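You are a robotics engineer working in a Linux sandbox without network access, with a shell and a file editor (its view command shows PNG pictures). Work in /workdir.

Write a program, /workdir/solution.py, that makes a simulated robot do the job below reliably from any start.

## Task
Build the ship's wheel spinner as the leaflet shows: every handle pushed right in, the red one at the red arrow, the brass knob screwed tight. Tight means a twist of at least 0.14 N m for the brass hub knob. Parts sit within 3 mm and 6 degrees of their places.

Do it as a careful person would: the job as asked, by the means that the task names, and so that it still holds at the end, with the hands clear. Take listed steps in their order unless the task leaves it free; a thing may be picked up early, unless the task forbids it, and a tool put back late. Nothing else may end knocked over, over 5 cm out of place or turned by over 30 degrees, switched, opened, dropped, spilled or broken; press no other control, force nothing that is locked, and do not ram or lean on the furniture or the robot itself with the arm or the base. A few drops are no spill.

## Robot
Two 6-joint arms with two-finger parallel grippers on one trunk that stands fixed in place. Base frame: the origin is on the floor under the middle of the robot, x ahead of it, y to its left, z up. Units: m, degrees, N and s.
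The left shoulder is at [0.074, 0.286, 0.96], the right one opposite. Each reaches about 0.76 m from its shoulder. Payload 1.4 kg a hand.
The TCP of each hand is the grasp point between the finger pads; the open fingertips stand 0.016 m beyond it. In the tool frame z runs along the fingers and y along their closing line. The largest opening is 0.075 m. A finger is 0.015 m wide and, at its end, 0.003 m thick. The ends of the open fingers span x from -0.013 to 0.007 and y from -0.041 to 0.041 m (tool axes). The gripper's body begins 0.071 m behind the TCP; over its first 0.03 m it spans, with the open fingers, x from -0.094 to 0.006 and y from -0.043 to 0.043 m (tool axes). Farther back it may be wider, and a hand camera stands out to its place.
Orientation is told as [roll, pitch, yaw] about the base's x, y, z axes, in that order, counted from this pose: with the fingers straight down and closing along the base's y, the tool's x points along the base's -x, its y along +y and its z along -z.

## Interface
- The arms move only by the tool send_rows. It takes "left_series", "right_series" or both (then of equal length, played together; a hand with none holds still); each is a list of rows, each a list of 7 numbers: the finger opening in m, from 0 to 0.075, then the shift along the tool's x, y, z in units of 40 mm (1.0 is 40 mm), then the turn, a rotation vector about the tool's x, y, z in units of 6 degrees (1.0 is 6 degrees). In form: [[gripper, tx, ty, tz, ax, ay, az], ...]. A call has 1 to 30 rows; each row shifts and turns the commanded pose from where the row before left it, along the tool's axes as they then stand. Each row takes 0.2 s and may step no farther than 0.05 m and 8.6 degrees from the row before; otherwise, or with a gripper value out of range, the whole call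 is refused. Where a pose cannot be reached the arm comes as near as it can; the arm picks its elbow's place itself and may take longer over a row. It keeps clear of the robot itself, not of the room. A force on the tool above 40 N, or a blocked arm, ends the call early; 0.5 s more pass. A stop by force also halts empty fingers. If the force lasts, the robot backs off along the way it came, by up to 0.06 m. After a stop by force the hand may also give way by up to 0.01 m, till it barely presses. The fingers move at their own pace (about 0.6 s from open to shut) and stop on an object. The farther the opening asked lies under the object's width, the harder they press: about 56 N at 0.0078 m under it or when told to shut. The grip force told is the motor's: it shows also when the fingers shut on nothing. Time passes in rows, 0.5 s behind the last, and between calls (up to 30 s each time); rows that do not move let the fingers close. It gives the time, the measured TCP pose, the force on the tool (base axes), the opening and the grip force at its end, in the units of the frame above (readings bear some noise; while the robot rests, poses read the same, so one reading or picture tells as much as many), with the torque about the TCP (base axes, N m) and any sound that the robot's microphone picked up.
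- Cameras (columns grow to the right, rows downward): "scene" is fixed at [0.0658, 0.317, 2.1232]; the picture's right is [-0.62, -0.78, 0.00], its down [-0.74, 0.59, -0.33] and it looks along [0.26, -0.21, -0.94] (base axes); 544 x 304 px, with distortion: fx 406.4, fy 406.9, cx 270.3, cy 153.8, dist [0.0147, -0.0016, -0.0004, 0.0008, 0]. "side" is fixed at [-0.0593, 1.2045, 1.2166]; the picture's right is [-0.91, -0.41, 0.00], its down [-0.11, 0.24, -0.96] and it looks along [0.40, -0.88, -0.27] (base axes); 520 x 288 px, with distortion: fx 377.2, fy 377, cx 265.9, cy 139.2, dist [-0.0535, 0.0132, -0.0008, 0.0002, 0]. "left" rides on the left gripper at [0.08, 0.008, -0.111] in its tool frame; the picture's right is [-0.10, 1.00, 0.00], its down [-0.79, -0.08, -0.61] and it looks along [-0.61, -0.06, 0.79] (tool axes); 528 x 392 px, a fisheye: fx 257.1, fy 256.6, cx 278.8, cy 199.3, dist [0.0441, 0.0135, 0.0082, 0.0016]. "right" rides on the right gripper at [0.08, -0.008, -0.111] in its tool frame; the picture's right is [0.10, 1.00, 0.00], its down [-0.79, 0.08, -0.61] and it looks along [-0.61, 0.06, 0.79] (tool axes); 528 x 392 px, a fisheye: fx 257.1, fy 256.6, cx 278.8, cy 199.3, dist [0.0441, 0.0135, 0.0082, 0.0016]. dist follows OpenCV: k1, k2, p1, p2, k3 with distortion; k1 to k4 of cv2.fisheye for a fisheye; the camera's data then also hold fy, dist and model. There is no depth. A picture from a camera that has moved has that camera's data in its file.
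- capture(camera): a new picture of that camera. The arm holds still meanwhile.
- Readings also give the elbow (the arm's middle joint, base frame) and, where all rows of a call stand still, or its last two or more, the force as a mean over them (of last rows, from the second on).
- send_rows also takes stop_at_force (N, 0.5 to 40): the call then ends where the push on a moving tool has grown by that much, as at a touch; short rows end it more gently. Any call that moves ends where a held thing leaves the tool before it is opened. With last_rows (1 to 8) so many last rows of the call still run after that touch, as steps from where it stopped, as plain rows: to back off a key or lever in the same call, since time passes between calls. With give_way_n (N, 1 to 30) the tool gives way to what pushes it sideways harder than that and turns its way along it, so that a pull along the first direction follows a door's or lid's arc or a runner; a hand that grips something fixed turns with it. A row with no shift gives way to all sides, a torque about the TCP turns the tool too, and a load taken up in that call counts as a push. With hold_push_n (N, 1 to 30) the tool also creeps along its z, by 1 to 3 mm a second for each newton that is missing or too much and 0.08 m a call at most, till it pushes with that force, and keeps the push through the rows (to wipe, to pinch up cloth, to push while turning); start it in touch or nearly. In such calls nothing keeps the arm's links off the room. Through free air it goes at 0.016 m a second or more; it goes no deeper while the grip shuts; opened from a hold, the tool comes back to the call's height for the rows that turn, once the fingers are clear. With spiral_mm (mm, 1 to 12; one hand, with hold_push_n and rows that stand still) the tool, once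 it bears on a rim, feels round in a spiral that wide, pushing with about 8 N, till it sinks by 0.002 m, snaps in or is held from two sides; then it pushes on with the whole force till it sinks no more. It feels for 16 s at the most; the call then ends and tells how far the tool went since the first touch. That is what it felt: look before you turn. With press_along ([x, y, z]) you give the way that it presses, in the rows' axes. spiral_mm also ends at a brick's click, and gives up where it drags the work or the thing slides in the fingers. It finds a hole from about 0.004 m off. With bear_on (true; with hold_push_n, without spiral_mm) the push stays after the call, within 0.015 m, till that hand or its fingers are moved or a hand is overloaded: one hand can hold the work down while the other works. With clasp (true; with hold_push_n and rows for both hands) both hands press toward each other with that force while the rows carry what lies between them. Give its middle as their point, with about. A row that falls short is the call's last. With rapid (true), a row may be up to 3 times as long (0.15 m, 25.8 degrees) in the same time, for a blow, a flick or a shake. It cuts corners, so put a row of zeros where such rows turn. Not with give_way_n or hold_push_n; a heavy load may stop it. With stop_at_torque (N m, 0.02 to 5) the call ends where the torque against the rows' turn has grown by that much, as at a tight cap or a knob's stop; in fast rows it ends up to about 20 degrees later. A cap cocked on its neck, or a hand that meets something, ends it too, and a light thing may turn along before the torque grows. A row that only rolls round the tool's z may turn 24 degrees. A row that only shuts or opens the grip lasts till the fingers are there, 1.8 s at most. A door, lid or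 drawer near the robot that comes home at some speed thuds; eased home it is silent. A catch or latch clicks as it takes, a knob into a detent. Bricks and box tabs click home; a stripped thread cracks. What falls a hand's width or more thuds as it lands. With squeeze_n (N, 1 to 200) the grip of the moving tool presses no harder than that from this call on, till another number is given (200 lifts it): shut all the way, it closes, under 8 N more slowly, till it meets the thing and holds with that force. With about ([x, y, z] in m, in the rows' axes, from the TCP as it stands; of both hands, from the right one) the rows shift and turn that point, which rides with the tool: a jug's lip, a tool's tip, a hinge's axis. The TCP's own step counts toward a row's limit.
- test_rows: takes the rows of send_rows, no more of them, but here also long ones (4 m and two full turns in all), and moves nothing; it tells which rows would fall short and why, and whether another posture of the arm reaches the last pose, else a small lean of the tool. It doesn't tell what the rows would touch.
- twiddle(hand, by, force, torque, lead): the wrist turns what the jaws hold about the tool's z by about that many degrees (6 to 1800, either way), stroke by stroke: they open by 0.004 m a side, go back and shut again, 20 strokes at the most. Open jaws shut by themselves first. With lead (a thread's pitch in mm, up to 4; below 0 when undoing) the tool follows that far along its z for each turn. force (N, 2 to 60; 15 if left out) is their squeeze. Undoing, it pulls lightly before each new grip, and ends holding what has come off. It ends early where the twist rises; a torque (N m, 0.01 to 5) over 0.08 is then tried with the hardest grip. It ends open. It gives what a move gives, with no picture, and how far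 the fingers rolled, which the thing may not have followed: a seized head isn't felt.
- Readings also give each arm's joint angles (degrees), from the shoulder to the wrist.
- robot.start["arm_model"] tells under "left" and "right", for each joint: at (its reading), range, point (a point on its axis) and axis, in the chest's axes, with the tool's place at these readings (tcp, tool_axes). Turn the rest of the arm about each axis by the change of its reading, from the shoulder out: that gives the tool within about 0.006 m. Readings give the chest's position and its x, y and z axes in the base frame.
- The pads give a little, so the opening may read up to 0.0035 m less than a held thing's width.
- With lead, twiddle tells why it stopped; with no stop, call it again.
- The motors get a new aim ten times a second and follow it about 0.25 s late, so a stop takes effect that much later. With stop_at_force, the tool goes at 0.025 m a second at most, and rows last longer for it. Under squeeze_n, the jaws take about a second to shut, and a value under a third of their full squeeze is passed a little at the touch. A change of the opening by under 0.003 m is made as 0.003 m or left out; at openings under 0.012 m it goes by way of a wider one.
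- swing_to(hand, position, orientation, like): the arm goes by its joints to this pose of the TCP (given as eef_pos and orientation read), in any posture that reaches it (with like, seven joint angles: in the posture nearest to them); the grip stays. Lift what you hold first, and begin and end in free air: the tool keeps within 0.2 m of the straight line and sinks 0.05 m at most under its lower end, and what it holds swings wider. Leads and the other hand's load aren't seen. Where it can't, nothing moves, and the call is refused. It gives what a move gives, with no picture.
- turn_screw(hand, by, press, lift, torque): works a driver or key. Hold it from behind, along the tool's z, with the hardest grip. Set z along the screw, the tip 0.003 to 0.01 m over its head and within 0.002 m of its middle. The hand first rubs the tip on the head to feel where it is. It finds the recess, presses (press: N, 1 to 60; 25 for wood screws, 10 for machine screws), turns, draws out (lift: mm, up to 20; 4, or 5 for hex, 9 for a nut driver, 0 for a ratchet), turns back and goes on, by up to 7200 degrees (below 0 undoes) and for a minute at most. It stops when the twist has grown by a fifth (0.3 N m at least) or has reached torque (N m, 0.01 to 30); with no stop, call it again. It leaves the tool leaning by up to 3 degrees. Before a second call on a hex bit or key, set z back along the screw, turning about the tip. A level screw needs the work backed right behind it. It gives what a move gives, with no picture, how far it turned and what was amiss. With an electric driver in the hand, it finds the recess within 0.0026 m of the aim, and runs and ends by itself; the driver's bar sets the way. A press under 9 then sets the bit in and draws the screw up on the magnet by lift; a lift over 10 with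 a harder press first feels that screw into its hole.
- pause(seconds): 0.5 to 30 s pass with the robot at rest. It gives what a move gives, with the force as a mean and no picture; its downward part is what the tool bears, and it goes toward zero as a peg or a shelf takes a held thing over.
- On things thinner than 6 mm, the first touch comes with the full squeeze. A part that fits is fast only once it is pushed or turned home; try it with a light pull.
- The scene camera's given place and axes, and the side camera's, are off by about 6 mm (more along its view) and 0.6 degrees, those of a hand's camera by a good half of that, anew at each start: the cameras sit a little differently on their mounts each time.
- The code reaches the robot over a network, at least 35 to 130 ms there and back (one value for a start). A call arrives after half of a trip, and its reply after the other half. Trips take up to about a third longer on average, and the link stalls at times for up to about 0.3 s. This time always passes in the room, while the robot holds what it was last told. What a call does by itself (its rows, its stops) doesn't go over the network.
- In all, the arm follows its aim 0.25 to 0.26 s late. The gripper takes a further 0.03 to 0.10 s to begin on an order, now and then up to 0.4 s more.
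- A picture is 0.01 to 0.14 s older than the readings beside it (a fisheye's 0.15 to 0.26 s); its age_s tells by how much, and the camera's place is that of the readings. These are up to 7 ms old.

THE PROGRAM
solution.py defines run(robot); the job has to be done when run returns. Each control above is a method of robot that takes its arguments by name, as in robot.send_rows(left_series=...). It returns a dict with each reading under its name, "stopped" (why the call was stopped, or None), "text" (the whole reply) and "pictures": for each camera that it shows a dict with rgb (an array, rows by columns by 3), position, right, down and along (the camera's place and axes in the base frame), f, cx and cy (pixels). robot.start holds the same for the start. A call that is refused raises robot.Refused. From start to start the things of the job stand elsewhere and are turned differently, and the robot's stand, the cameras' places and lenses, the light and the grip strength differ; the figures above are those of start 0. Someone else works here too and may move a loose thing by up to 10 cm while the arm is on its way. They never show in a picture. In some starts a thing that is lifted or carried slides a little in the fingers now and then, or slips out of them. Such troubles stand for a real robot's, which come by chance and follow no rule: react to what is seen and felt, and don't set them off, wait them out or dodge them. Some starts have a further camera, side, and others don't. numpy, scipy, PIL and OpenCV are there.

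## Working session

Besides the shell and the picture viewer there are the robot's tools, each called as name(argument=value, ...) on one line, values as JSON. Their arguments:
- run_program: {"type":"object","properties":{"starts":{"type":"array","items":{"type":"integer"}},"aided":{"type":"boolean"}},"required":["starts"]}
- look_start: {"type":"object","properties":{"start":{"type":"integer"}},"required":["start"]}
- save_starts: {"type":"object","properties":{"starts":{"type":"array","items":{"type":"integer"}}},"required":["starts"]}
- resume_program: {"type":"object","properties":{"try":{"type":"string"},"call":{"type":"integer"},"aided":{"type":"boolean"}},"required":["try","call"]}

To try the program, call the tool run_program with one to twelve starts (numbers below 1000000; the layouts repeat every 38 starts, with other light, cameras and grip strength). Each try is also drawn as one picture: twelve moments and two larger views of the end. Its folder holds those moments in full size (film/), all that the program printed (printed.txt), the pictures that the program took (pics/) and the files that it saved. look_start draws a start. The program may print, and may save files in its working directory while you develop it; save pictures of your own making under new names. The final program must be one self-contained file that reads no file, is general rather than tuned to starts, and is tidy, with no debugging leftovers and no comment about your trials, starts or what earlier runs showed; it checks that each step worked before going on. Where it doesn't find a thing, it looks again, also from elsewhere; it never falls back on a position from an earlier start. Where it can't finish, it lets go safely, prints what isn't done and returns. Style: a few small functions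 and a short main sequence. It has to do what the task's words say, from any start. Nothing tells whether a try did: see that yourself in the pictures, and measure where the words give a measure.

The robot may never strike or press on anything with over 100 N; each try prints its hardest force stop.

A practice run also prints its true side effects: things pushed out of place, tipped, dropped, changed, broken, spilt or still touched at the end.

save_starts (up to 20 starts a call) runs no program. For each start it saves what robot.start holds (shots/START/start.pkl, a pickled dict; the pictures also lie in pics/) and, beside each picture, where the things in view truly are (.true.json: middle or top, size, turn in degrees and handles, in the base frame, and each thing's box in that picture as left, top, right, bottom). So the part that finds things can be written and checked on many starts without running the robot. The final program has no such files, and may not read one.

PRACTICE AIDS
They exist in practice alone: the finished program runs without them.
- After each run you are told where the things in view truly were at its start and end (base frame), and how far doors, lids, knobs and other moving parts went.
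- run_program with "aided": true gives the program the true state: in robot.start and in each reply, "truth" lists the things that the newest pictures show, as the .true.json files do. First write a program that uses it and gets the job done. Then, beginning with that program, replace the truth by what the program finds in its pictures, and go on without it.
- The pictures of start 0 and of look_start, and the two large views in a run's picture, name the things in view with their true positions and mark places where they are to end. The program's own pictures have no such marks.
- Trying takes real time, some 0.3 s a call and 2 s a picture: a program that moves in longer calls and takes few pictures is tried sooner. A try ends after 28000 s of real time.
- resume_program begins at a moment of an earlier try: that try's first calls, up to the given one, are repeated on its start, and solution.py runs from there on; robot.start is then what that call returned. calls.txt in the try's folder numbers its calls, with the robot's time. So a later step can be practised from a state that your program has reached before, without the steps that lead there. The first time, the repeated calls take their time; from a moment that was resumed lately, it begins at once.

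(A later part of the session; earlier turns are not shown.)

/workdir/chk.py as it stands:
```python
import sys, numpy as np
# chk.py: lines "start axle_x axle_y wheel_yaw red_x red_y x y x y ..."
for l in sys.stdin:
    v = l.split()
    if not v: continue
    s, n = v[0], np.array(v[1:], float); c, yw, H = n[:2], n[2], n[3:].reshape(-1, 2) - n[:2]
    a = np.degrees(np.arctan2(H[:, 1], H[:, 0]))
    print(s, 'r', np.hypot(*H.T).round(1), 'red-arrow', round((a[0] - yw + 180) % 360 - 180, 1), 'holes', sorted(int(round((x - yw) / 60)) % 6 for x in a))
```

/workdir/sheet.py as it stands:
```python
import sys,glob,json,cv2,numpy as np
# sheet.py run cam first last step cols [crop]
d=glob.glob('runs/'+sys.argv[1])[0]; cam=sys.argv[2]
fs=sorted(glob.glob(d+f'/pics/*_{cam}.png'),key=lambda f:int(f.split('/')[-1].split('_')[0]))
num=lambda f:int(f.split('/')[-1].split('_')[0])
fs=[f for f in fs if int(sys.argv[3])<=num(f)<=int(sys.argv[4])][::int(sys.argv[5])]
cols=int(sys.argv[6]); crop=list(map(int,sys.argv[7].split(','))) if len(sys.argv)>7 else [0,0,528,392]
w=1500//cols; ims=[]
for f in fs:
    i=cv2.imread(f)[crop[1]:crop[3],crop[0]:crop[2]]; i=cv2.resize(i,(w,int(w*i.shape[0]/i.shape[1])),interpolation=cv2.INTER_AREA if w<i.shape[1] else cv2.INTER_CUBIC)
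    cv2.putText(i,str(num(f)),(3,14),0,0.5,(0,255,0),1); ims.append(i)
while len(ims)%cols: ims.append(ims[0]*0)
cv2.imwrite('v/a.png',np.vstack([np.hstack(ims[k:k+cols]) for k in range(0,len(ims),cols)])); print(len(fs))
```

run_program(starts=[270,271,272,273,274,275,276,277,278,279,280,281])

```text
start 270: the program ran to its end; ended at 942 s after 641 calls; force stops 0; side effects: none; picture: runs/059_start270/film.png
truly, at the start (base frame, m): numbered spinner base middle [0.44, 0.158, 0.797], turned 17.0 degrees; ship wheel middle [0.422, 0.471, 0.78], turned 130.0 degrees; wheel handle middle [0.382, -0.102, 0.788], turned 172.0 degrees; wheel handle middle [0.382, -0.227, 0.788], turned 172.0 degrees; wheel handle middle [0.44, -0.102, 0.788], turned 172.0 degrees; red wheel handle middle [0.44, -0.227, 0.788], turned 172.0 degrees; wheel handle middle [0.498, -0.102, 0.788], turned 172.0 degrees; wheel handle middle [0.498, -0.227, 0.788], turned 172.0 degrees; brass hub knob middle [0.575, -0.12, 0.781], turned -45.0 degrees; side plate middle [0.43, -0.59, 0.77], turned -90.0 degrees; handle board middle [0.462, -0.165, 0.773], turned -90.0 degrees; wheel board middle [0.458, 0.453, 0.771], turned -90.0 degrees; spinner leaflet middle [0.72, 0.13, 0.893], turned -90.0 degrees
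truly, at the end (base frame, m): numbered spinner base middle [0.44, 0.175, 0.797], turned 9.0 degrees; ship wheel middle [0.44, 0.175, 0.811], turned -66.0 degrees; wheel handle middle [0.502, 0.256, 0.81], turned -52.0 degrees; wheel handle middle [0.34, 0.186, 0.81], turned 70.0 degrees; wheel handle middle [0.541, 0.164, 0.81], turned -108.0 degrees; red wheel handle middle [0.481, 0.082, 0.81], turned -168.0 degrees; wheel handle middle [0.399, 0.267, 0.81], turned 12.0 degrees; wheel handle middle [0.38, 0.093, 0.81], turned 131.0 degrees; brass hub knob middle [0.44, 0.175, 0.836], turned 45.0 degrees; handle board middle [0.461, -0.165, 0.773], turned -90.0 degrees; wheel board middle [0.458, 0.453, 0.771], turned -90.0 degrees; side plate middle [0.43, -0.59, 0.77], turned -90.0 degrees; striped menu card middle [0.677, -0.304, 0.799], turned -121.0 degrees; wrapped lifebuoy biscuit middle [0.694, -0.437, 0.831], turned -119.0 degrees; wrapped lifebuoy biscuit middle [0.695, -0.436, 0.813], turned -122.0 degrees; wrapped sailboat biscuit middle [0.695, -0.437, 0.795], turned -123.0 degrees

start 271: the program ran to its end; ended at 938 s after 628 calls; force stops 0; side effects: none; picture: runs/059_start271/film.png
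truly, at the start (base frame, m): numbered spinner base middle [0.463, 0.124, 0.797], turned -85.0 degrees; ship wheel middle [0.453, 0.481, 0.78], turned 60.0 degrees; wheel handle middle [0.384, -0.105, 0.788], turned 173.0 degrees; wheel handle middle [0.386, -0.23, 0.788], turned 173.0 degrees; wheel handle middle [0.442, -0.104, 0.788], turned 173.0 degrees; red wheel handle middle [0.444, -0.229, 0.788], turned 173.0 degrees; wheel handle middle [0.5, -0.103, 0.788], turned 173.0 degrees; wheel handle middle [0.502, -0.228, 0.788], turned 173.0 degrees; brass hub knob middle [0.572, -0.132, 0.781], turned -174.0 degrees; side plate middle [0.43, -0.59, 0.77], turned -90.0 degrees; handle board middle [0.465, -0.167, 0.773], turned -89.0 degrees
truly, at the end (base frame, m): numbered spinner base middle [0.472, 0.139, 0.797], turned -93.0 degrees; ship wheel middle [0.471, 0.138, 0.811], turned -71.0 degrees; wheel handle middle [0.538, 0.215, 0.81], turned -52.0 degrees; wheel handle middle [0.372, 0.158, 0.81], turned 68.0 degrees; wheel handle middle [0.571, 0.119, 0.81], turned -112.0 degrees; red wheel handle middle [0.504, 0.043, 0.81], turned -172.0 degrees; wheel handle middle [0.438, 0.234, 0.81], turned 8.0 degrees; wheel handle middle [0.405, 0.062, 0.81], turned 120.0 degrees; brass hub knob middle [0.472, 0.139, 0.836], turned -88.0 degrees; handle board middle [0.465, -0.167, 0.773], turned -89.0 degrees; wheel board middle [0.453, 0.481, 0.771], turned -90.0 degrees; side plate middle [0.43, -0.59, 0.77], turned -90.0 degrees; striped menu card middle [0.677, -0.304, 0.799], turned -121.0 degrees; wrapped lifebuoy biscuit middle [0.694, -0.437, 0.831], turned -119.0 degrees; spinner leaflet middle [0.72, 0.13, 0.893], turned -90.0 degrees

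start 272: the program ran to its end; ended at 1280 s after 774 calls; force stops 0; side effects: none; picture: runs/059_start272/film.png
truly, at the start (base frame, m): numbered spinner base middle [0.546, 0.034, 0.797], turned -179.0 degrees; ship wheel middle [0.49, 0.29, 0.78], turned -3.0 degrees; wheel handle middle [0.417, -0.186, 0.788], turned 177.0 degrees; wheel handle middle [0.427, -0.311, 0.788], turned 177.0 degrees; wheel handle middle [0.474, -0.182, 0.788], turned 177.0 degrees; red wheel handle middle [0.485, -0.306, 0.788], turned 177.0 degrees; wheel handle middle [0.532, -0.177, 0.788], turned 177.0 degrees; wheel handle middle [0.543, -0.301, 0.788], turned 177.0 degrees; brass hub knob middle [0.587, -0.191, 0.781], turned 95.0 degrees; handle board middle [0.502, -0.243, 0.773], turned -85.0 degrees
truly, at the end (base frame, m): numbered spinner base middle [0.542, 0.046, 0.797], turned 172.0 degrees; ship wheel middle [0.542, 0.046, 0.811], turned -81.0 degrees; wheel handle middle [0.622, 0.109, 0.81], turned -66.0 degrees; wheel handle middle [0.448, 0.082, 0.81], turned 58.0 degrees; wheel handle middle [0.637, 0.008, 0.81], turned -127.0 degrees; red wheel handle middle [0.556, -0.054, 0.81], turned 19.0 degrees; wheel handle middle [0.528, 0.146, 0.81], turned -6.0 degrees; wheel handle middle [0.463, -0.017, 0.81], turned 116.0 degrees; brass hub knob middle [0.542, 0.046, 0.836], turned 153.0 degrees; handle board middle [0.501, -0.243, 0.773], turned -85.0 degrees; wheel board middle [0.5, 0.382, 0.771], turned -89.0 degrees
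Trying again, because a handle is not right in.
Trying again, because a handle is not right in.

start 273: the program ran to its end; ended at 983 s after 617 calls; force stops 0; side effects: none; picture: runs/059_start273/film.png
truly, at the start (base frame, m): numbered spinner base middle [0.491, 0.169, 0.797], turned -87.0 degrees; ship wheel middle [0.443, 0.462, 0.78], turned 170.0 degrees; wheel handle middle [0.437, -0.123, 0.788], turned 172.0 degrees; wheel handle middle [0.436, -0.248, 0.788], turned 172.0 degrees; wheel handle middle [0.495, -0.123, 0.788], turned 172.0 degrees; red wheel handle middle [0.494, -0.248, 0.788], turned 172.0 degrees; wheel handle middle [0.553, -0.123, 0.788], turned 172.0 degrees; wheel handle middle [0.552, -0.248, 0.788], turned 172.0 degrees; brass hub knob middle [0.605, -0.157, 0.781], turned -90.0 degrees; side plate middle [0.48, -0.59, 0.77], turned -90.0 degrees; handle board middle [0.517, -0.187, 0.773], turned -90.0 degrees
truly, at the end (base frame, m): numbered spinner base middle [0.498, 0.188, 0.797], turned -107.0 degrees; ship wheel middle [0.498, 0.188, 0.811], turned -68.0 degrees; wheel handle middle [0.561, 0.267, 0.81], turned -50.0 degrees; wheel handle middle [0.398, 0.203, 0.81], turned 68.0 degrees; wheel handle middle [0.599, 0.174, 0.81], turned -111.0 degrees; red wheel handle middle [0.536, 0.094, 0.81], turned -170.0 degrees; wheel handle middle [0.461, 0.282, 0.81], turned 10.0 degrees; wheel handle middle [0.435, 0.109, 0.81], turned 129.0 degrees; brass hub knob middle [0.498, 0.188, 0.836], turned -14.0 degrees; handle board middle [0.516, -0.187, 0.773], turned -90.0 degrees; wheel board middle [0.496, 0.485, 0.771], turned -88.0 degrees; side plate middle [0.48, -0.59, 0.77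], turned -90.0 degrees; striped menu card middle [0.727, -0.304, 0.799], turned -121.0 degrees

start 274: the program ran to its end; ended at 1418 s after 1092 calls; force stops 0; side effects: none; picture: runs/059_start274/film.png
truly, at the start (base frame, m): numbered spinner base middle [0.415, 0.215, 0.797], turned 93.0 degrees; ship wheel middle [0.453, 0.556, 0.78], turned 61.0 degrees; wheel handle middle [0.357, -0.031, 0.788], turned 173.0 degrees; wheel handle middle [0.359, -0.156, 0.788], turned 173.0 degrees; wheel handle middle [0.415, -0.03, 0.788], turned 173.0 degrees; red wheel handle middle [0.417, -0.155, 0.788], turned 173.0 degrees; wheel handle middle [0.473, -0.029, 0.788], turned 173.0 degrees; wheel handle middle [0.475, -0.154, 0.788], turned 173.0 degrees; brass hub knob middle [0.525, -0.061, 0.781], turned -89.0 degrees; handle board middle [0.438, -0.093, 0.773], turned -89.0 degrees; striped menu card middle [0.677, -0.204, 0.799], turned -121.0 degrees; side plate middle [0.43, -0.49, 0.77], turned -90.0 degrees
truly, at the end (base frame, m): numbered spinner base middle [0.42, 0.212, 0.797], turned 73.0 degrees; ship wheel middle [0.42, 0.212, 0.811], turned 172.0 degrees; wheel handle middle [0.346, -0.031, 0.788], turned 1.0 degrees; wheel handle middle [0.349, -0.156, 0.788], turned -179.0 degrees; wheel handle middle [0.404, -0.024, 0.788], turned -180.0 degrees; red wheel handle middle [0.319, 0.226, 0.81], turned 69.0 degrees; wheel handle middle [0.462, -0.029, 0.788], turned 0.0 degrees; wheel handle middle [0.465, -0.153, 0.788], turned -179.0 degrees; brass hub knob middle [0.42, 0.212, 0.836], turned -7.0 degrees; side plate middle [0.43, -0.49, 0.77], turned -90.0 degrees; handle board middle [0.428, -0.093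, 0.773], turned -89.0 degrees; wheel board middle [0.453, 0.556, 0.771], turned -89.0 degrees; wrapped lifebuoy biscuit middle [0.694, -0.337, 0.831], turned -119.0 degrees; striped menu card middle [0.677, -0.204, 0.799], turned -121.0 degrees; wrapped lifebuoy biscuit middle [0.695, -0.336, 0.813], turned -122.0 degrees; spinner leaflet middle [0.72, 0.23, 0.893], turned -90.0 degrees
Trying again, because the right hand missed its grip.
Trying again, because the right hand missed its grip.
Trying again, because the right hand missed its grip.
Trying again, because the right hand missed its grip.
Trying again, because the right hand missed its grip.
Trying again, because a handle does not go into its hole.
Trying again, because a handle does not go into its hole.
Giving up, because a handle does not go into its hole. Not done: fit handle, fit handle, fit handle, fit handle, fit handle

start 275: the program ran to its end; ended at 869 s after 566 calls; force stops 0; side effects: none; picture: runs/059_start275/film.png
truly, at the start (base frame, m): numbered spinner base middle [0.456, 0.154, 0.797], turned 9.0 degrees; ship wheel middle [0.392, 0.525, 0.78], turned -95.0 degrees; wheel handle middle [0.376, -0.084, 0.788], turned 176.0 degrees; wheel handle middle [0.384, -0.208, 0.788], turned 176.0 degrees; wheel handle middle [0.434, -0.08, 0.788], turned 176.0 degrees; red wheel handle middle [0.442, -0.205, 0.788], turned 176.0 degrees; wheel handle middle [0.492, -0.076, 0.788], turned 176.0 degrees; wheel handle middle [0.5, -0.201, 0.788], turned 176.0 degrees; brass hub knob middle [0.546, -0.106, 0.781], turned -86.0 degrees; side plate middle [0.43, -0.59, 0.77], turned -90.0 degrees; handle board middle [0.46, -0.142, 0.773], turned -86.0 degrees
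truly, at the end (base frame, m): numbered spinner base middle [0.46, 0.167, 0.797], turned 4.0 degrees; ship wheel middle [0.46, 0.167, 0.811], turned -71.0 degrees; wheel handle middle [0.526, 0.243, 0.81], turned -52.0 degrees; wheel handle middle [0.36, 0.186, 0.81], turned 68.0 degrees; wheel handle middle [0.559, 0.148, 0.81], turned -114.0 degrees; red wheel handle middle [0.494, 0.071, 0.81], turned -172.0 degrees; wheel handle middle [0.427, 0.262, 0.81], turned 7.0 degrees; wheel handle middle [0.393, 0.091, 0.81], turned 127.0 degrees; brass hub knob middle [0.46, 0.167, 0.836], turned 6.0 degrees; wheel board middle [0.447, 0.45, 0.771], turned -90.0 degrees; handle board middle [0.458, -0.141, 0.773], turned -86.0 degrees; side plate middle [0.43, -0.59, 0.77], turned -90.0 degrees; striped menu card middle [0.677, -0.304, 0.799], turned -121.0 degrees; wrapped lifebuoy biscuit middle [0.694, -0.437, 0.831], turned -119.0 degrees; wrapped lifebuoy biscuit middle [0.695, -0.436, 0.813], turned -122.0 degrees; wrapped sailboat biscuit middle [0.695, -0.437, 0.795], turned -123.0 degrees

start 276: the program ran to its end; ended at 934 s after 635 calls; force stops 0; side effects: none; picture: runs/059_start276/film.png
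truly, at the start (base frame, m): numbered spinner base middle [0.538, 0.197, 0.797], turned -92.0 degrees; ship wheel middle [0.494, 0.567, 0.78], turned 3.0 degrees; wheel handle middle [0.422, -0.048, 0.788], turned 170.0 degrees; wheel handle middle [0.417, -0.173, 0.788], turned 170.0 degrees; wheel handle middle [0.479, -0.05, 0.788], turned 170.0 degrees; red wheel handle middle [0.475, -0.175, 0.788], turned 170.0 degrees; wheel handle middle [0.537, -0.052, 0.788], turned 170.0 degrees; wheel handle middle [0.533, -0.177, 0.788], turned 170.0 degrees; brass hub knob middle [0.588, -0.087, 0.781], turned -92.0 degrees; side plate middle [0.48, -0.54, 0.77], turned -90.0 degrees; handle board middle [0.499, -0.114, 0.773], turned -92.0 degrees
truly, at the end (base frame, m): numbered spinner base middle [0.544, 0.208, 0.797], turned -101.0 degrees; ship wheel middle [0.544, 0.208, 0.811], turned -71.0 degrees; wheel handle middle [0.611, 0.283, 0.81], turned 149.0 degrees; wheel handle middle [0.445, 0.228, 0.81], turned -90.0 degrees; wheel handle middle [0.643, 0.189, 0.81], turned -112.0 degrees; red wheel handle middle [0.577, 0.112, 0.81], turned -173.0 degrees; wheel handle middle [0.511, 0.304, 0.81], turned 7.0 degrees; wheel handle middle [0.476, 0.133, 0.81], turned -31.0 degrees; brass hub knob middle [0.544, 0.208, 0.836], turned -11.0 degrees; handle board middle [0.501, -0.114, 0.773], turned -92.0 degrees; wheel board middle [0.499, 0.512, 0.771], turned -93.0 degrees; side plate middle [0.48, -0.54, 0.77], turned -90.0 degrees; striped menu card middle [0.727, -0.254, 0.799], turned -121.0 degrees

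start 277: the program ran to its end; ended at 960 s after 646 calls; force stops 0; side effects: none; picture: runs/059_start277/film.png
truly, at the start (base frame, m): numbered spinner base middle [0.468, 0.177, 0.797], turned -92.0 degrees; ship wheel middle [0.408, 0.424, 0.78], turned 89.0 degrees; wheel handle middle [0.384, -0.046, 0.788], turned 171.0 degrees; wheel handle middle [0.381, -0.171, 0.788], turned 171.0 degrees; wheel handle middle [0.442, -0.047, 0.788], turned 171.0 degrees; red wheel handle middle [0.439, -0.172, 0.788], turned 171.0 degrees; wheel handle middle [0.5, -0.049, 0.788], turned 171.0 degrees; wheel handle middle [0.497, -0.174, 0.788], turned 171.0 degrees; brass hub knob middle [0.573, -0.065, 0.781], turned -58.0 degrees; handle board middle [0.463, -0.111, 0.773], turned -91.0 degrees; striped menu card middle [0.677, -0.254, 0.799], turned -121.0 degrees; spinner leaflet middle [0.72, 0.18, 0.893], turned -90.0 degrees
truly, at the end (base frame, m): numbered spinner base middle [0.472, 0.185, 0.797], turned -100.0 degrees; ship wheel middle [0.472, 0.185, 0.811], turned -72.0 degrees; wheel handle middle [0.539, 0.261, 0.81], turned -52.0 degrees; wheel handle middle [0.373, 0.206, 0.81], turned 66.0 degrees; wheel handle middle [0.572, 0.165, 0.81], turned -113.0 degrees; red wheel handle middle [0.504, 0.089, 0.81], turned -174.0 degrees; wheel handle middle [0.441, 0.281, 0.81], turned 7.0 degrees; wheel handle middle [0.405, 0.11, 0.81], turned 126.0 degrees; brass hub knob middle [0.472, 0.185, 0.836], turned -5.0 degrees; handle board middle [0.462, -0.111, 0.773], turned -91.0 degrees; wheel board middle [0.454, 0.522, 0.771], turned -91.0 degrees; side plate middle [0.43, -0.54, 0.77], turned -90.0 degrees; striped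 menu card middle [0.677, -0.254, 0.799], turned -121.0 degrees; wrapped lifebuoy biscuit middle [0.694, -0.387, 0.831], turned -119.0 degrees; wrapped lifebuoy biscuit middle [0.695, -0.386, 0.813], turned -122.0 degrees; wrapped sailboat biscuit middle [0.695, -0.387, 0.795], turned -123.0 degrees
Trying again, because a part slipped out of the fingers.

start 278: the program ran to its end; ended at 1089 s after 724 calls; force stops 0; side effects: none; picture: runs/059_start278/film.png
truly, at the start (base frame, m): numbered spinner base middle [0.42, 0.055, 0.797], turned 109.0 degrees; ship wheel middle [0.393, 0.468, 0.78], turned -153.0 degrees; wheel handle middle [0.373, -0.202, 0.788], turned 174.0 degrees; wheel handle middle [0.376, -0.327, 0.788], turned 174.0 degrees; wheel handle middle [0.431, -0.2, 0.788], turned 174.0 degrees; red wheel handle middle [0.434, -0.325, 0.788], turned 174.0 degrees; wheel handle middle [0.488, -0.198, 0.788], turned 174.0 degrees; wheel handle middle [0.492, -0.323, 0.788], turned 174.0 degrees; brass hub knob middle [0.541, -0.23, 0.781], turned -88.0 degrees; handle board middle [0.454, -0.263, 0.773], turned -88.0 degrees; striped menu card middle [0.677, -0.354, 0.799], turned -121.0 degrees; side plate middle [0.43, -0.64, 0.77], turned -90.0 degrees
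truly, at the end (base frame, m): numbered spinner base middle [0.423, 0.073, 0.797], turned 97.0 degrees; ship wheel middle [0.423, 0.073, 0.811], turned -73.0 degrees; wheel handle middle [0.492, 0.147, 0.81], turned 147.0 degrees; wheel handle middle [0.324, 0.095, 0.81], turned 62.0 degrees; wheel handle middle [0.522, 0.051, 0.81], turned -115.0 degrees; red wheel handle middle [0.452, -0.024, 0.81], turned -176.0 degrees; wheel handle middle [0.394, 0.17, 0.81], turned -153.0 degrees; wheel handle middle [0.355, -0.001, 0.81], turned 125.0 degrees; brass hub knob middle [0.423, 0.073, 0.836], turned -50.0 degrees; handle board middle [0.454, -0.263, 0.773], turned -88.0 degrees; wheel board middle [0.447, 0.46, 0.771], turned -89.0 degrees; striped menu card middle [0.677, -0.354, 0.799], turned -121.0 degrees; side plate middle [0.43, -0.64, 0.77], turned -90.0 degrees; striped menu card middle [0.694, 0.456, 0.802], turned -55.0 degrees; wrapped lifebuoy biscuit middle [0.694, -0.487, 0.831], turned -119.0 degrees; wrapped lifebuoy biscuit middle [0.695, -0.486, 0.813], turned -122.0 degrees
Trying again, because the knob is not to be seen in the hand.

start 279: the program ran to its end; ended at 1006 s after 687 calls; force stops 0; side effects: none; picture: runs/059_start279/film.png
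truly, at the start (base frame, m): numbered spinner base middle [0.514, 0.115, 0.797], turned -80.0 degrees; ship wheel middle [0.441, 0.46, 0.78], turned -115.0 degrees; wheel handle middle [0.414, -0.155, 0.788], turned 177.0 degrees; wheel handle middle [0.424, -0.279, 0.788], turned 177.0 degrees; wheel handle middle [0.472, -0.15, 0.788], turned 177.0 degrees; red wheel handle middle [0.482, -0.275, 0.788], turned 177.0 degrees; wheel handle middle [0.529, -0.146, 0.788], turned 177.0 degrees; wheel handle middle [0.539, -0.27, 0.788], turned 177.0 degrees; brass hub knob middle [0.584, -0.175, 0.781], turned -85.0 degrees; side plate middle [0.48, -0.59, 0.77], turned -90.0 degrees; handle board middle [0.499, -0.211, 0.773], turned -85.0 degrees
truly, at the end (base frame, m): numbered spinner base middle [0.518, 0.125, 0.797], turned -80.0 degrees; ship wheel middle [0.518, 0.125, 0.811], turned -79.0 degrees; wheel handle middle [0.594, 0.193, 0.81], turned -60.0 degrees; wheel handle middle [0.422, 0.157, 0.81], turned 60.0 degrees; wheel handle middle [0.615, 0.093, 0.81], turned -119.0 degrees; red wheel handle middle [0.539, 0.026, 0.81], turned -179.0 degrees; wheel handle middle [0.498, 0.224, 0.81], turned -1.0 degrees; wheel handle middle [0.442, 0.058, 0.81], turned 119.0 degrees; brass hub knob middle [0.518, 0.125, 0.836], turned -5.0 degrees; handle board middle [0.497, -0.212, 0.773], turned -86.0 degrees; wheel board middle [0.491, 0.452, 0.771], turned -89.0 degrees; side plate middle [0.48, -0.59, 0.77], turned -90.0 degrees; striped menu card middle [0.727, -0.304, 0.799], turned -121.0 degrees

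start 280: the program ran to its end; ended at 935 s after 642 calls; force stops 0; side effects: none; picture: runs/059_start280/film.png
truly, at the start (base frame, m): numbered spinner base middle [0.488, 0.138, 0.797], turned 153.0 degrees; ship wheel middle [0.47, 0.423, 0.78], turned 70.0 degrees; wheel handle middle [0.438, -0.121, 0.788], turned 172.0 degrees; wheel handle middle [0.438, -0.246, 0.788], turned 172.0 degrees; wheel handle middle [0.496, -0.122, 0.788], turned 172.0 degrees; red wheel handle middle [0.496, -0.247, 0.788], turned 172.0 degrees; wheel handle middle [0.554, -0.122, 0.788], turned 172.0 degrees; wheel handle middle [0.554, -0.247, 0.788], turned 172.0 degrees; brass hub knob middle [0.606, -0.155, 0.781], turned -90.0 degrees; side plate middle [0.48, -0.59, 0.77], turned -90.0 degrees; handle board middle [0.518, -0.185, 0.773], turned -90.0 degrees
truly, at the end (base frame, m): numbered spinner base middle [0.492, 0.154, 0.797], turned 141.0 degrees; ship wheel middle [0.492, 0.153, 0.811], turned -74.0 degrees; wheel handle middle [0.563, 0.226, 0.81], turned 148.0 degrees; wheel handle middle [0.394, 0.178, 0.81], turned 65.0 degrees; wheel handle middle [0.59, 0.129, 0.81], turned -115.0 degrees; red wheel handle middle [0.52, 0.056, 0.81], turned -175.0 degrees; wheel handle middle [0.465, 0.251, 0.81], turned 4.0 degrees; wheel handle middle [0.422, 0.081, 0.81], turned 123.0 degrees; brass hub knob middle [0.492, 0.154, 0.836], turned -6.0 degrees; handle board middle [0.518, -0.185, 0.773], turned -90.0 degrees; wheel board middle [0.512, 0.465, 0.771], turned -90.0 degrees; side plate middle [0.48, -0.59, 0.77], turned -90.0 degrees; striped menu card middle [0.727, -0.304, 0.799], turned -121.0 degrees

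start 281: the program ran to its end; ended at 1039 s after 690 calls; force stops 0; side effects: none; picture: runs/059_start281/film.png
truly, at the start (base frame, m): numbered spinner base middle [0.513, 0.004, 0.797], turned -81.0 degrees; ship wheel middle [0.433, 0.298, 0.78], turned 25.0 degrees; wheel handle middle [0.418, -0.245, 0.788], turned 172.0 degrees; wheel handle middle [0.417, -0.37, 0.788], turned 172.0 degrees; wheel handle middle [0.476, -0.245, 0.788], turned 172.0 degrees; red wheel handle middle [0.475, -0.37, 0.788], turned 172.0 degrees; wheel handle middle [0.534, -0.245, 0.788], turned 172.0 degrees; wheel handle middle [0.533, -0.37, 0.788], turned 172.0 degrees; brass hub knob middle [0.586, -0.279, 0.781], turned -90.0 degrees; handle board middle [0.498, -0.308, 0.773], turned -90.0 degrees
truly, at the end (base frame, m): numbered spinner base middle [0.519, 0.014, 0.797], turned -82.0 degrees; ship wheel middle [0.519, 0.014, 0.811], turned -84.0 degrees; wheel handle middle [0.6, 0.074, 0.81], turned -64.0 degrees; wheel handle middle [0.427, 0.055, 0.81], turned 53.0 degrees; wheel handle middle [0.612, -0.026, 0.81], turned -125.0 degrees; red wheel handle middle [0.53, -0.086, 0.81], turned 175.0 degrees; wheel handle middle [0.508, 0.115, 0.81], turned -6.0 degrees; wheel handle middle [0.437, -0.046, 0.81], turned 115.0 degrees; brass hub knob middle [0.519, 0.014, 0.836], turned -11.0 degrees; handle board middle [0.497, -0.308, 0.773], turned -90.0 degrees; wheel board middle [0.5, 0.362, 0.771], turned -92.0 degrees; striped menu card middle [0.727, -0.404, 0.799], turned -121.0 degrees
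```

```bash
cd /workdir && python3 chk.py <<'EOF'
270 440 175 -66 481 82 502 256 340 186 541 164 399 267 380 93
271 471 138 -71 504 43 538 215 372 158 571 119 438 234 405 62
272 542 46 -81 556 -54 622 109 448 82 637 8 528 146 463 -17
273 498 188 -68 536 94 561 267 398 203 599 174 461 282 435 109
275 460 167 -71 494 71 526 243 360 186 559 148 427 262 393 91
276 544 208 -71 577 112 611 283 445 228 643 189 511 304 476 133
277 472 185 -72 504 89 539 261 373 206 572 165 441 281 405 110
278 423 73 -73 452 -24 492 147 324 95 522 51 394 170 355 -1
279 518 125 -79 539 26 594 193 422 157 615 93 498 224 442 58
280 492 153 -74 520 56 563 226 394 178 590 129 465 251 422 81
281 519 14 -84 530 -86 600 74 427 55 612 -26 508 115 437 -46
EOF
ls runs/059_start274/pics | grep png | sed 's/.png//; s/_left/L/; s/_right/R/' | sort -n | tr '\n' ' ' | cut -c1-1400; echo; sed -n '/^# -* the handles/,/^def see_held_handle/p' solution.py;  python3 sheet.py 059_start274 right 200 640 1 6 100,0,460,270
```

```text
270 r [101.6 102.  100.6 101.6 100.7 101.6] red-arrow -0.2 holes [0, 1, 2, 3, 4, 5]
271 r [100.6 102.1 101.  101.8 101.5 100.7] red-arrow 0.2 holes [0, 1, 2, 3, 4, 5]
272 r [101.  101.8 100.7 102.3 101.  101. ] red-arrow -1.0 holes [0, 1, 2, 3, 4, 5]
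273 r [101.4 101.  101.1 102.  101.  101. ] red-arrow 0.0 holes [0, 1, 2, 3, 4, 5]
275 r [101.8 100.7 101.8 100.8 100.6 101.3] red-arrow 0.5 holes [0, 1, 2, 3, 4, 5]
276 r [101.5 100.6 101.  100.8 101.5 101.2] red-arrow -0.0 holes [0, 1, 2, 3, 4, 5]
277 r [101.2 101.3 101.2 102.  100.9 100.6] red-arrow 0.4 holes [0, 1, 2, 3, 4, 5]
278 r [101.2 101.2 101.4 101.4 101.2 100.5] red-arrow -0.4 holes [0, 1, 2, 3, 4, 5]
279 r [101.2 102.  101.2 102.1 101.  101.3] red-arrow 1.0 holes [0, 1, 2, 3, 4, 5]
280 r [101.  101.8 101.1 100.9 101.7 100.4] red-arrow 0.1 holes [0, 1, 2, 3, 4, 5]
281 r [100.6 100.8 100.7 101.2 101.6 101.6] red-arrow 0.3 holes [0, 1, 2, 3, 4, 5]
000L 000R 000_scene 000_side 003R 008L 012L 017L 020L 027L 034L 037L 041L 044L 048L 054L 060R 066R 070R 074R 089L 093L 099L 105L 108L 114L 122L 129L 138L 146L 153L 160L 168L 176L 183L 191L 198L 206L 214L 222L 229L 237L 244L 252L 259L 267L 274L 282L 288L 295L 300L 303R 307L 314L 321L 327L 332R 335R 349R 354L 359L 363R 366R 380R 384L 389L 393R 396R 404R 407R 410R 416R 422R 425R 429L 431R 434R 439R 442R 446L 448R 451R 454R 460R 465R 469R 479L 482R 486L 491L 496R 499R 512R 516L 521L 526R 529R 542R 546L 552L 557R 560R 575R 579L 585L 589R 593R 600R 603R 606R 610R 613R 618L 620R 623R 626R 629R 635L 637R 640R 643R 646R 651L 653R 656R 660R 663R 668L 670R 673R 676R 680R 685L 687R 690R 693R 699R 703R 708R 714R 718R 721R 726L 728R 733R 737R 740R 753R 757L 764L 768R 771R 779R 782R 786R 789R 792R 797L 799R 802R 807R 810R 815L 817R 820R 826R 832R 836R 841L 843R 846R 850R 856R 859R 864L 866R 869R 872R 875R 881R 885R 888R 894L 896R 899R 902R 905R 910L 912R 916R 921R 924R 936R 940L 948L 952R 955R 964R 967R 973R 976R 981L 983R 986R 992R 998R 1001R 1006L 1009R 1012R 1018R 1024R 1027R 1033L 1035R 1039R 1045R 1051R 1057R 1060R 1065L 1067R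 1070R 1076R 1082R 1089R 1095R 1098R 1104L 1106R 1110R 1116R 1122R 1125R 1130L 1132R 1136R 1140R 1143R 

# ---------------------------------------------------------------- the handles

HANDLE_WIDTH, HANDLE_OPENING = 0.0165, 0.038
HOME = PEG_TIP - COLLAR         # how deep a peg goes
PUSH = 8                        # N
REVERSED = turn(Z, 180)
IN_CRADLE = [0.002, 0.001, 0, 0, 0, 2]
IN_HOLE = [0.004, 0.0005, 0.0002, 0, 1, 3]


def handle_grip(handle, lean):
    return held_pose(apply(handle, (-0.0025, 0, 0)), yaw(handle), lean) @ shift(z=-0.009)


def in_hole(wheel, depth):
    """The pose of a handle whose peg is so deep in the hole on the wheel's x axis."""
    return wheel @ shift(RIM_OUT + PEG_TIP - depth, 0, -WHEEL_THICK / 2) @ turn(Z, 180)


def find_arrow(job):
    """Takes the hole at the red arrow as the one to work on."""
    job.left.opening = OPEN
    for view in views(job.left, job.wheel, False):
        if see_spinner(job, job.left, view):
            marks = arrow_marks(view, job.wheel)
            if marks.max() > max(0.7, np.sort(marks)[-2] + 0.3):
                job.wheel = job.wheel @ turn(Z, 60 * np.argmax(marks))
                return
    raise Failed("the red arrow is not to be seen")


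def turn_wheel(job, axle, degrees):
    """Turns the gripped wheel clockwise, drawing the base back where it has been pushed away from its home."""
    drift = (axle - job.home)[:2, 3]
    back = -unit(drift) * np.clip(1.4 * (np.linalg.norm(drift) - 0.012), 0, 0.016)
    path = [shift(*back * f) @ about(axle, -degrees * f) for f in np.linspace(0, 1, int(abs(degrees) / 6) + 2)[1:]]
    job.left.play([T @ job.left.pose for T in path])
    job.wheel = path[-1] @ job.wheel


def present_hole(job):
    """The left hand turns the hole toward the right arm, and then keeps hold of the rim."""
    hand = job.left
    for _ in range(8):
        hold = job.right.bearing(job.base) + 30
        left_to_go = (yaw(job.wheel) - hold - 150 + 25) % 360 - 25
        angle = min(range(30, 360, 60), key=lambda a: abs(wrap(yaw(job.wheel) + a - hold - min(left_to_go, 48))))
        stroke = wrap(yaw(job.wheel) + angle - hold)
        lean = easiest(LEANS, lambda lean: [(hand, above(rim_grip(seat_of(job), hold + a, -1, lean), h))
                                            for a in (0, stroke) for h in (0, 0.045)], lambda lean: 0.1 * lean)

        def see(_):
            find_spinner(job, hand)
            return upright(job.wheel, DISC_TOP + WHEEL_TOP)

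        hand.opening = RIM_OPENING
        wheel = approach(hand, job.wheel, lambda T: rim_grip(T, angle, -1, lean), see, [0.045])
        take(hand, rim_grip(wheel, angle, -1, lean), RIM_WIDTH)
        turn_wheel(job, wheel, wrap(yaw(wheel) + angle - hold))
        if not see_spinner(job, hand, hand.look(), GRIPPED):
            raise Failed("the wheel is not to be seen in the hand")
        if abs(wrap(yaw(job.wheel) - hold - 150)) < 12:
            return
        let_go(hand, RIM_OPENING)
    raise Failed("the wheel does not turn")


def centred(held):
    """A handle's pose in the tool's axes, as the fingers line it up midway between them."""
    x, y = unit(held[:3, 0] * [1, 0, 1]), Y * np.sign(held[1, 1])
    return pose(held[:3, 3] * [1, 0, 1], np.column_stack([x, y, np.cross(x, y)]))


def stray_handle(job, colour, place, from_here=True):
    """The handle of a colour that lies about nearest to a place, or None."""
    for view in views(job.right, place, from_here):
        if any([see(job, job.right, view) for see in landmarks(job, place)[::-1]]):
            view, found = view.without(job.wheel, WHEEL_SHAPES, 3), []
            for k in range(job.handles):
                view = view.without(in_hole(job.wheel @ turn(Z, -60 * (k + 1)), HOME), HANDLE_SHAPES, 4)
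            for T in search(view, upright(place, BOARD_TOP + LYING), 0.17, HANDLE, 5):
                T = along_sight(view.pose, T, ground(job, T) + LYING)
                fits = [track(view, HANDLE, guess) for guess in (T, *(T @ shift(x) @ REVERSED for x in (-0.012, -0.024)))]
                T, share = max(fits, key=lambda fitted: fitted[1])
                if share > HANDLE.enough and handle_colour(view, T) == colour:
                    found.append(T)
            if found:
                return min(found, key=lambda T: apart(T, place))


def lay_down(job, cradle):
    """Lays the held handle into a cradle."""
    hand = job.right
    gaze(hand, job.board)
    for height in (0.05, 0.02, 0.001):
        see_board(job, hand, hand.look())
        hand.travel(above(job.board @ cradle, height) @ inv(hand.held), CLEAR, 0.002)
    let_go(hand, HANDLE_OPENING)


def lay_back(job, colour, empty):
    """Finds a handle that lies about and lays it into one of the empty cradles."""
    hand = job.right

    def see(*places, from_here=True):
        for place in places:
            T = stray_handle(job, colour, place, from_here)
            if T is not None:
                return T
        raise Failed(f"no {colour} handle is to be seen")

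    def cost(option):
        return 0.2 * abs(option[1] - 20) + 8 * (apart(handle @ option[0] @ shift(0.04), job.base) < RIM_OUT + 0.02)

    def grip_on(T):
        return above(handle_grip(T @ way, lean), 0.002)

    present_hole(job)
    stand_back(job.left)
    handle = see(in_hole(seat_of(job) @ turn(Z, hand.bearing(job.base) + 180), 0), job.board, from_here=False)
    way, lean, cradle = easiest(
        product((np.eye(4), REVERSED), (0, *LEANS), empty),
        lambda o: [(hand, above(handle_grip(T @ o[0], o[1]), h)) for T in (handle, job.board @ o[2]) for h in (0, 0.05)],
        cost)
    handle = approach(hand, handle, grip_on, see, (0.07, 0.035))
    take(hand, grip_on(handle), HANDLE_WIDTH)
    hand.held = centred(inv(hand.pose) @ handle)
    hand.move(above(hand.pose, 0.06), 0.01, 0.01)
    lay_down(job, cradle)


def in_cradle(view, T):
    """What a cradle at T holds: "red", "brown" or "none"; None if it is hidden or a handle lies awry in it."""
    colour, (_, share) = handle_colour(view, T), fit([Body(view, T, handle_model, IN_CRADLE)], (4, 3, 2, 2))[0]
    return colour if colour == "none" or share > 0.3 else None


def find_handle(job, colour):
    """A cradle that holds a handle of a colour."""
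    job.right.opening = HANDLE_OPENING
    for _ in range(3):
        empty = {}
        for view in views(job.right, job.board @ shift(-0.03), False):
            if see_board(job, job.right, view):
                seen = [in_cradle(view, job.board @ cradle) for cradle in CRADLES]
                if colour in seen:
                    return CRADLES[seen.index(colour)]
                empty.update({k: CRADLES[k] for k in range(6) if seen[k] == "none"})
        if empty:
            lay_back(job, colour, empty.values())
    raise Failed(f"no {colour} handle is to be had")


def handle_lean(job, handle):
    places = (handle, in_hole(seat_of(job) @ turn(Z, job.right.bearing(job.base) + 180), HOME + 0.01))
    return easiest(LEANS[2:], lambda lean: [(job.right, above(handle_grip(T, lean), h)) for T in places for h in (0, 0.05)]
                   + [(job.right, handle_grip(places[1], lean - 6))],
                   lambda lean: 0.3 * lean)


def pick_handle(job, colour, cradle):
    hand, lean = job.right, handle_lean(job, job.board @ cradle)

    def see(_):
        for view in views(hand, job.board):
            if see_board(job, hand, view) and handle_colour(view, job.board @ cradle) == colour:
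                return job.board @ cradle
        raise Failed("a handle has left its cradle")

    def grip_on(T):
        return handle_grip(T @ shift(0.0012 * min(job.failures, 2)), lean)

    handle = approach(hand, job.board @ cradle, grip_on, see, (0.06, 0.025))
    take(hand, grip_on(handle), HANDLE_WIDTH)
    hand.held = centred(inv(hand.pose) @ handle)
    hand.move(above(hand.pose, 0.025), 0.01, 0.008)


def see_held_handle(job, gripped):
48
```

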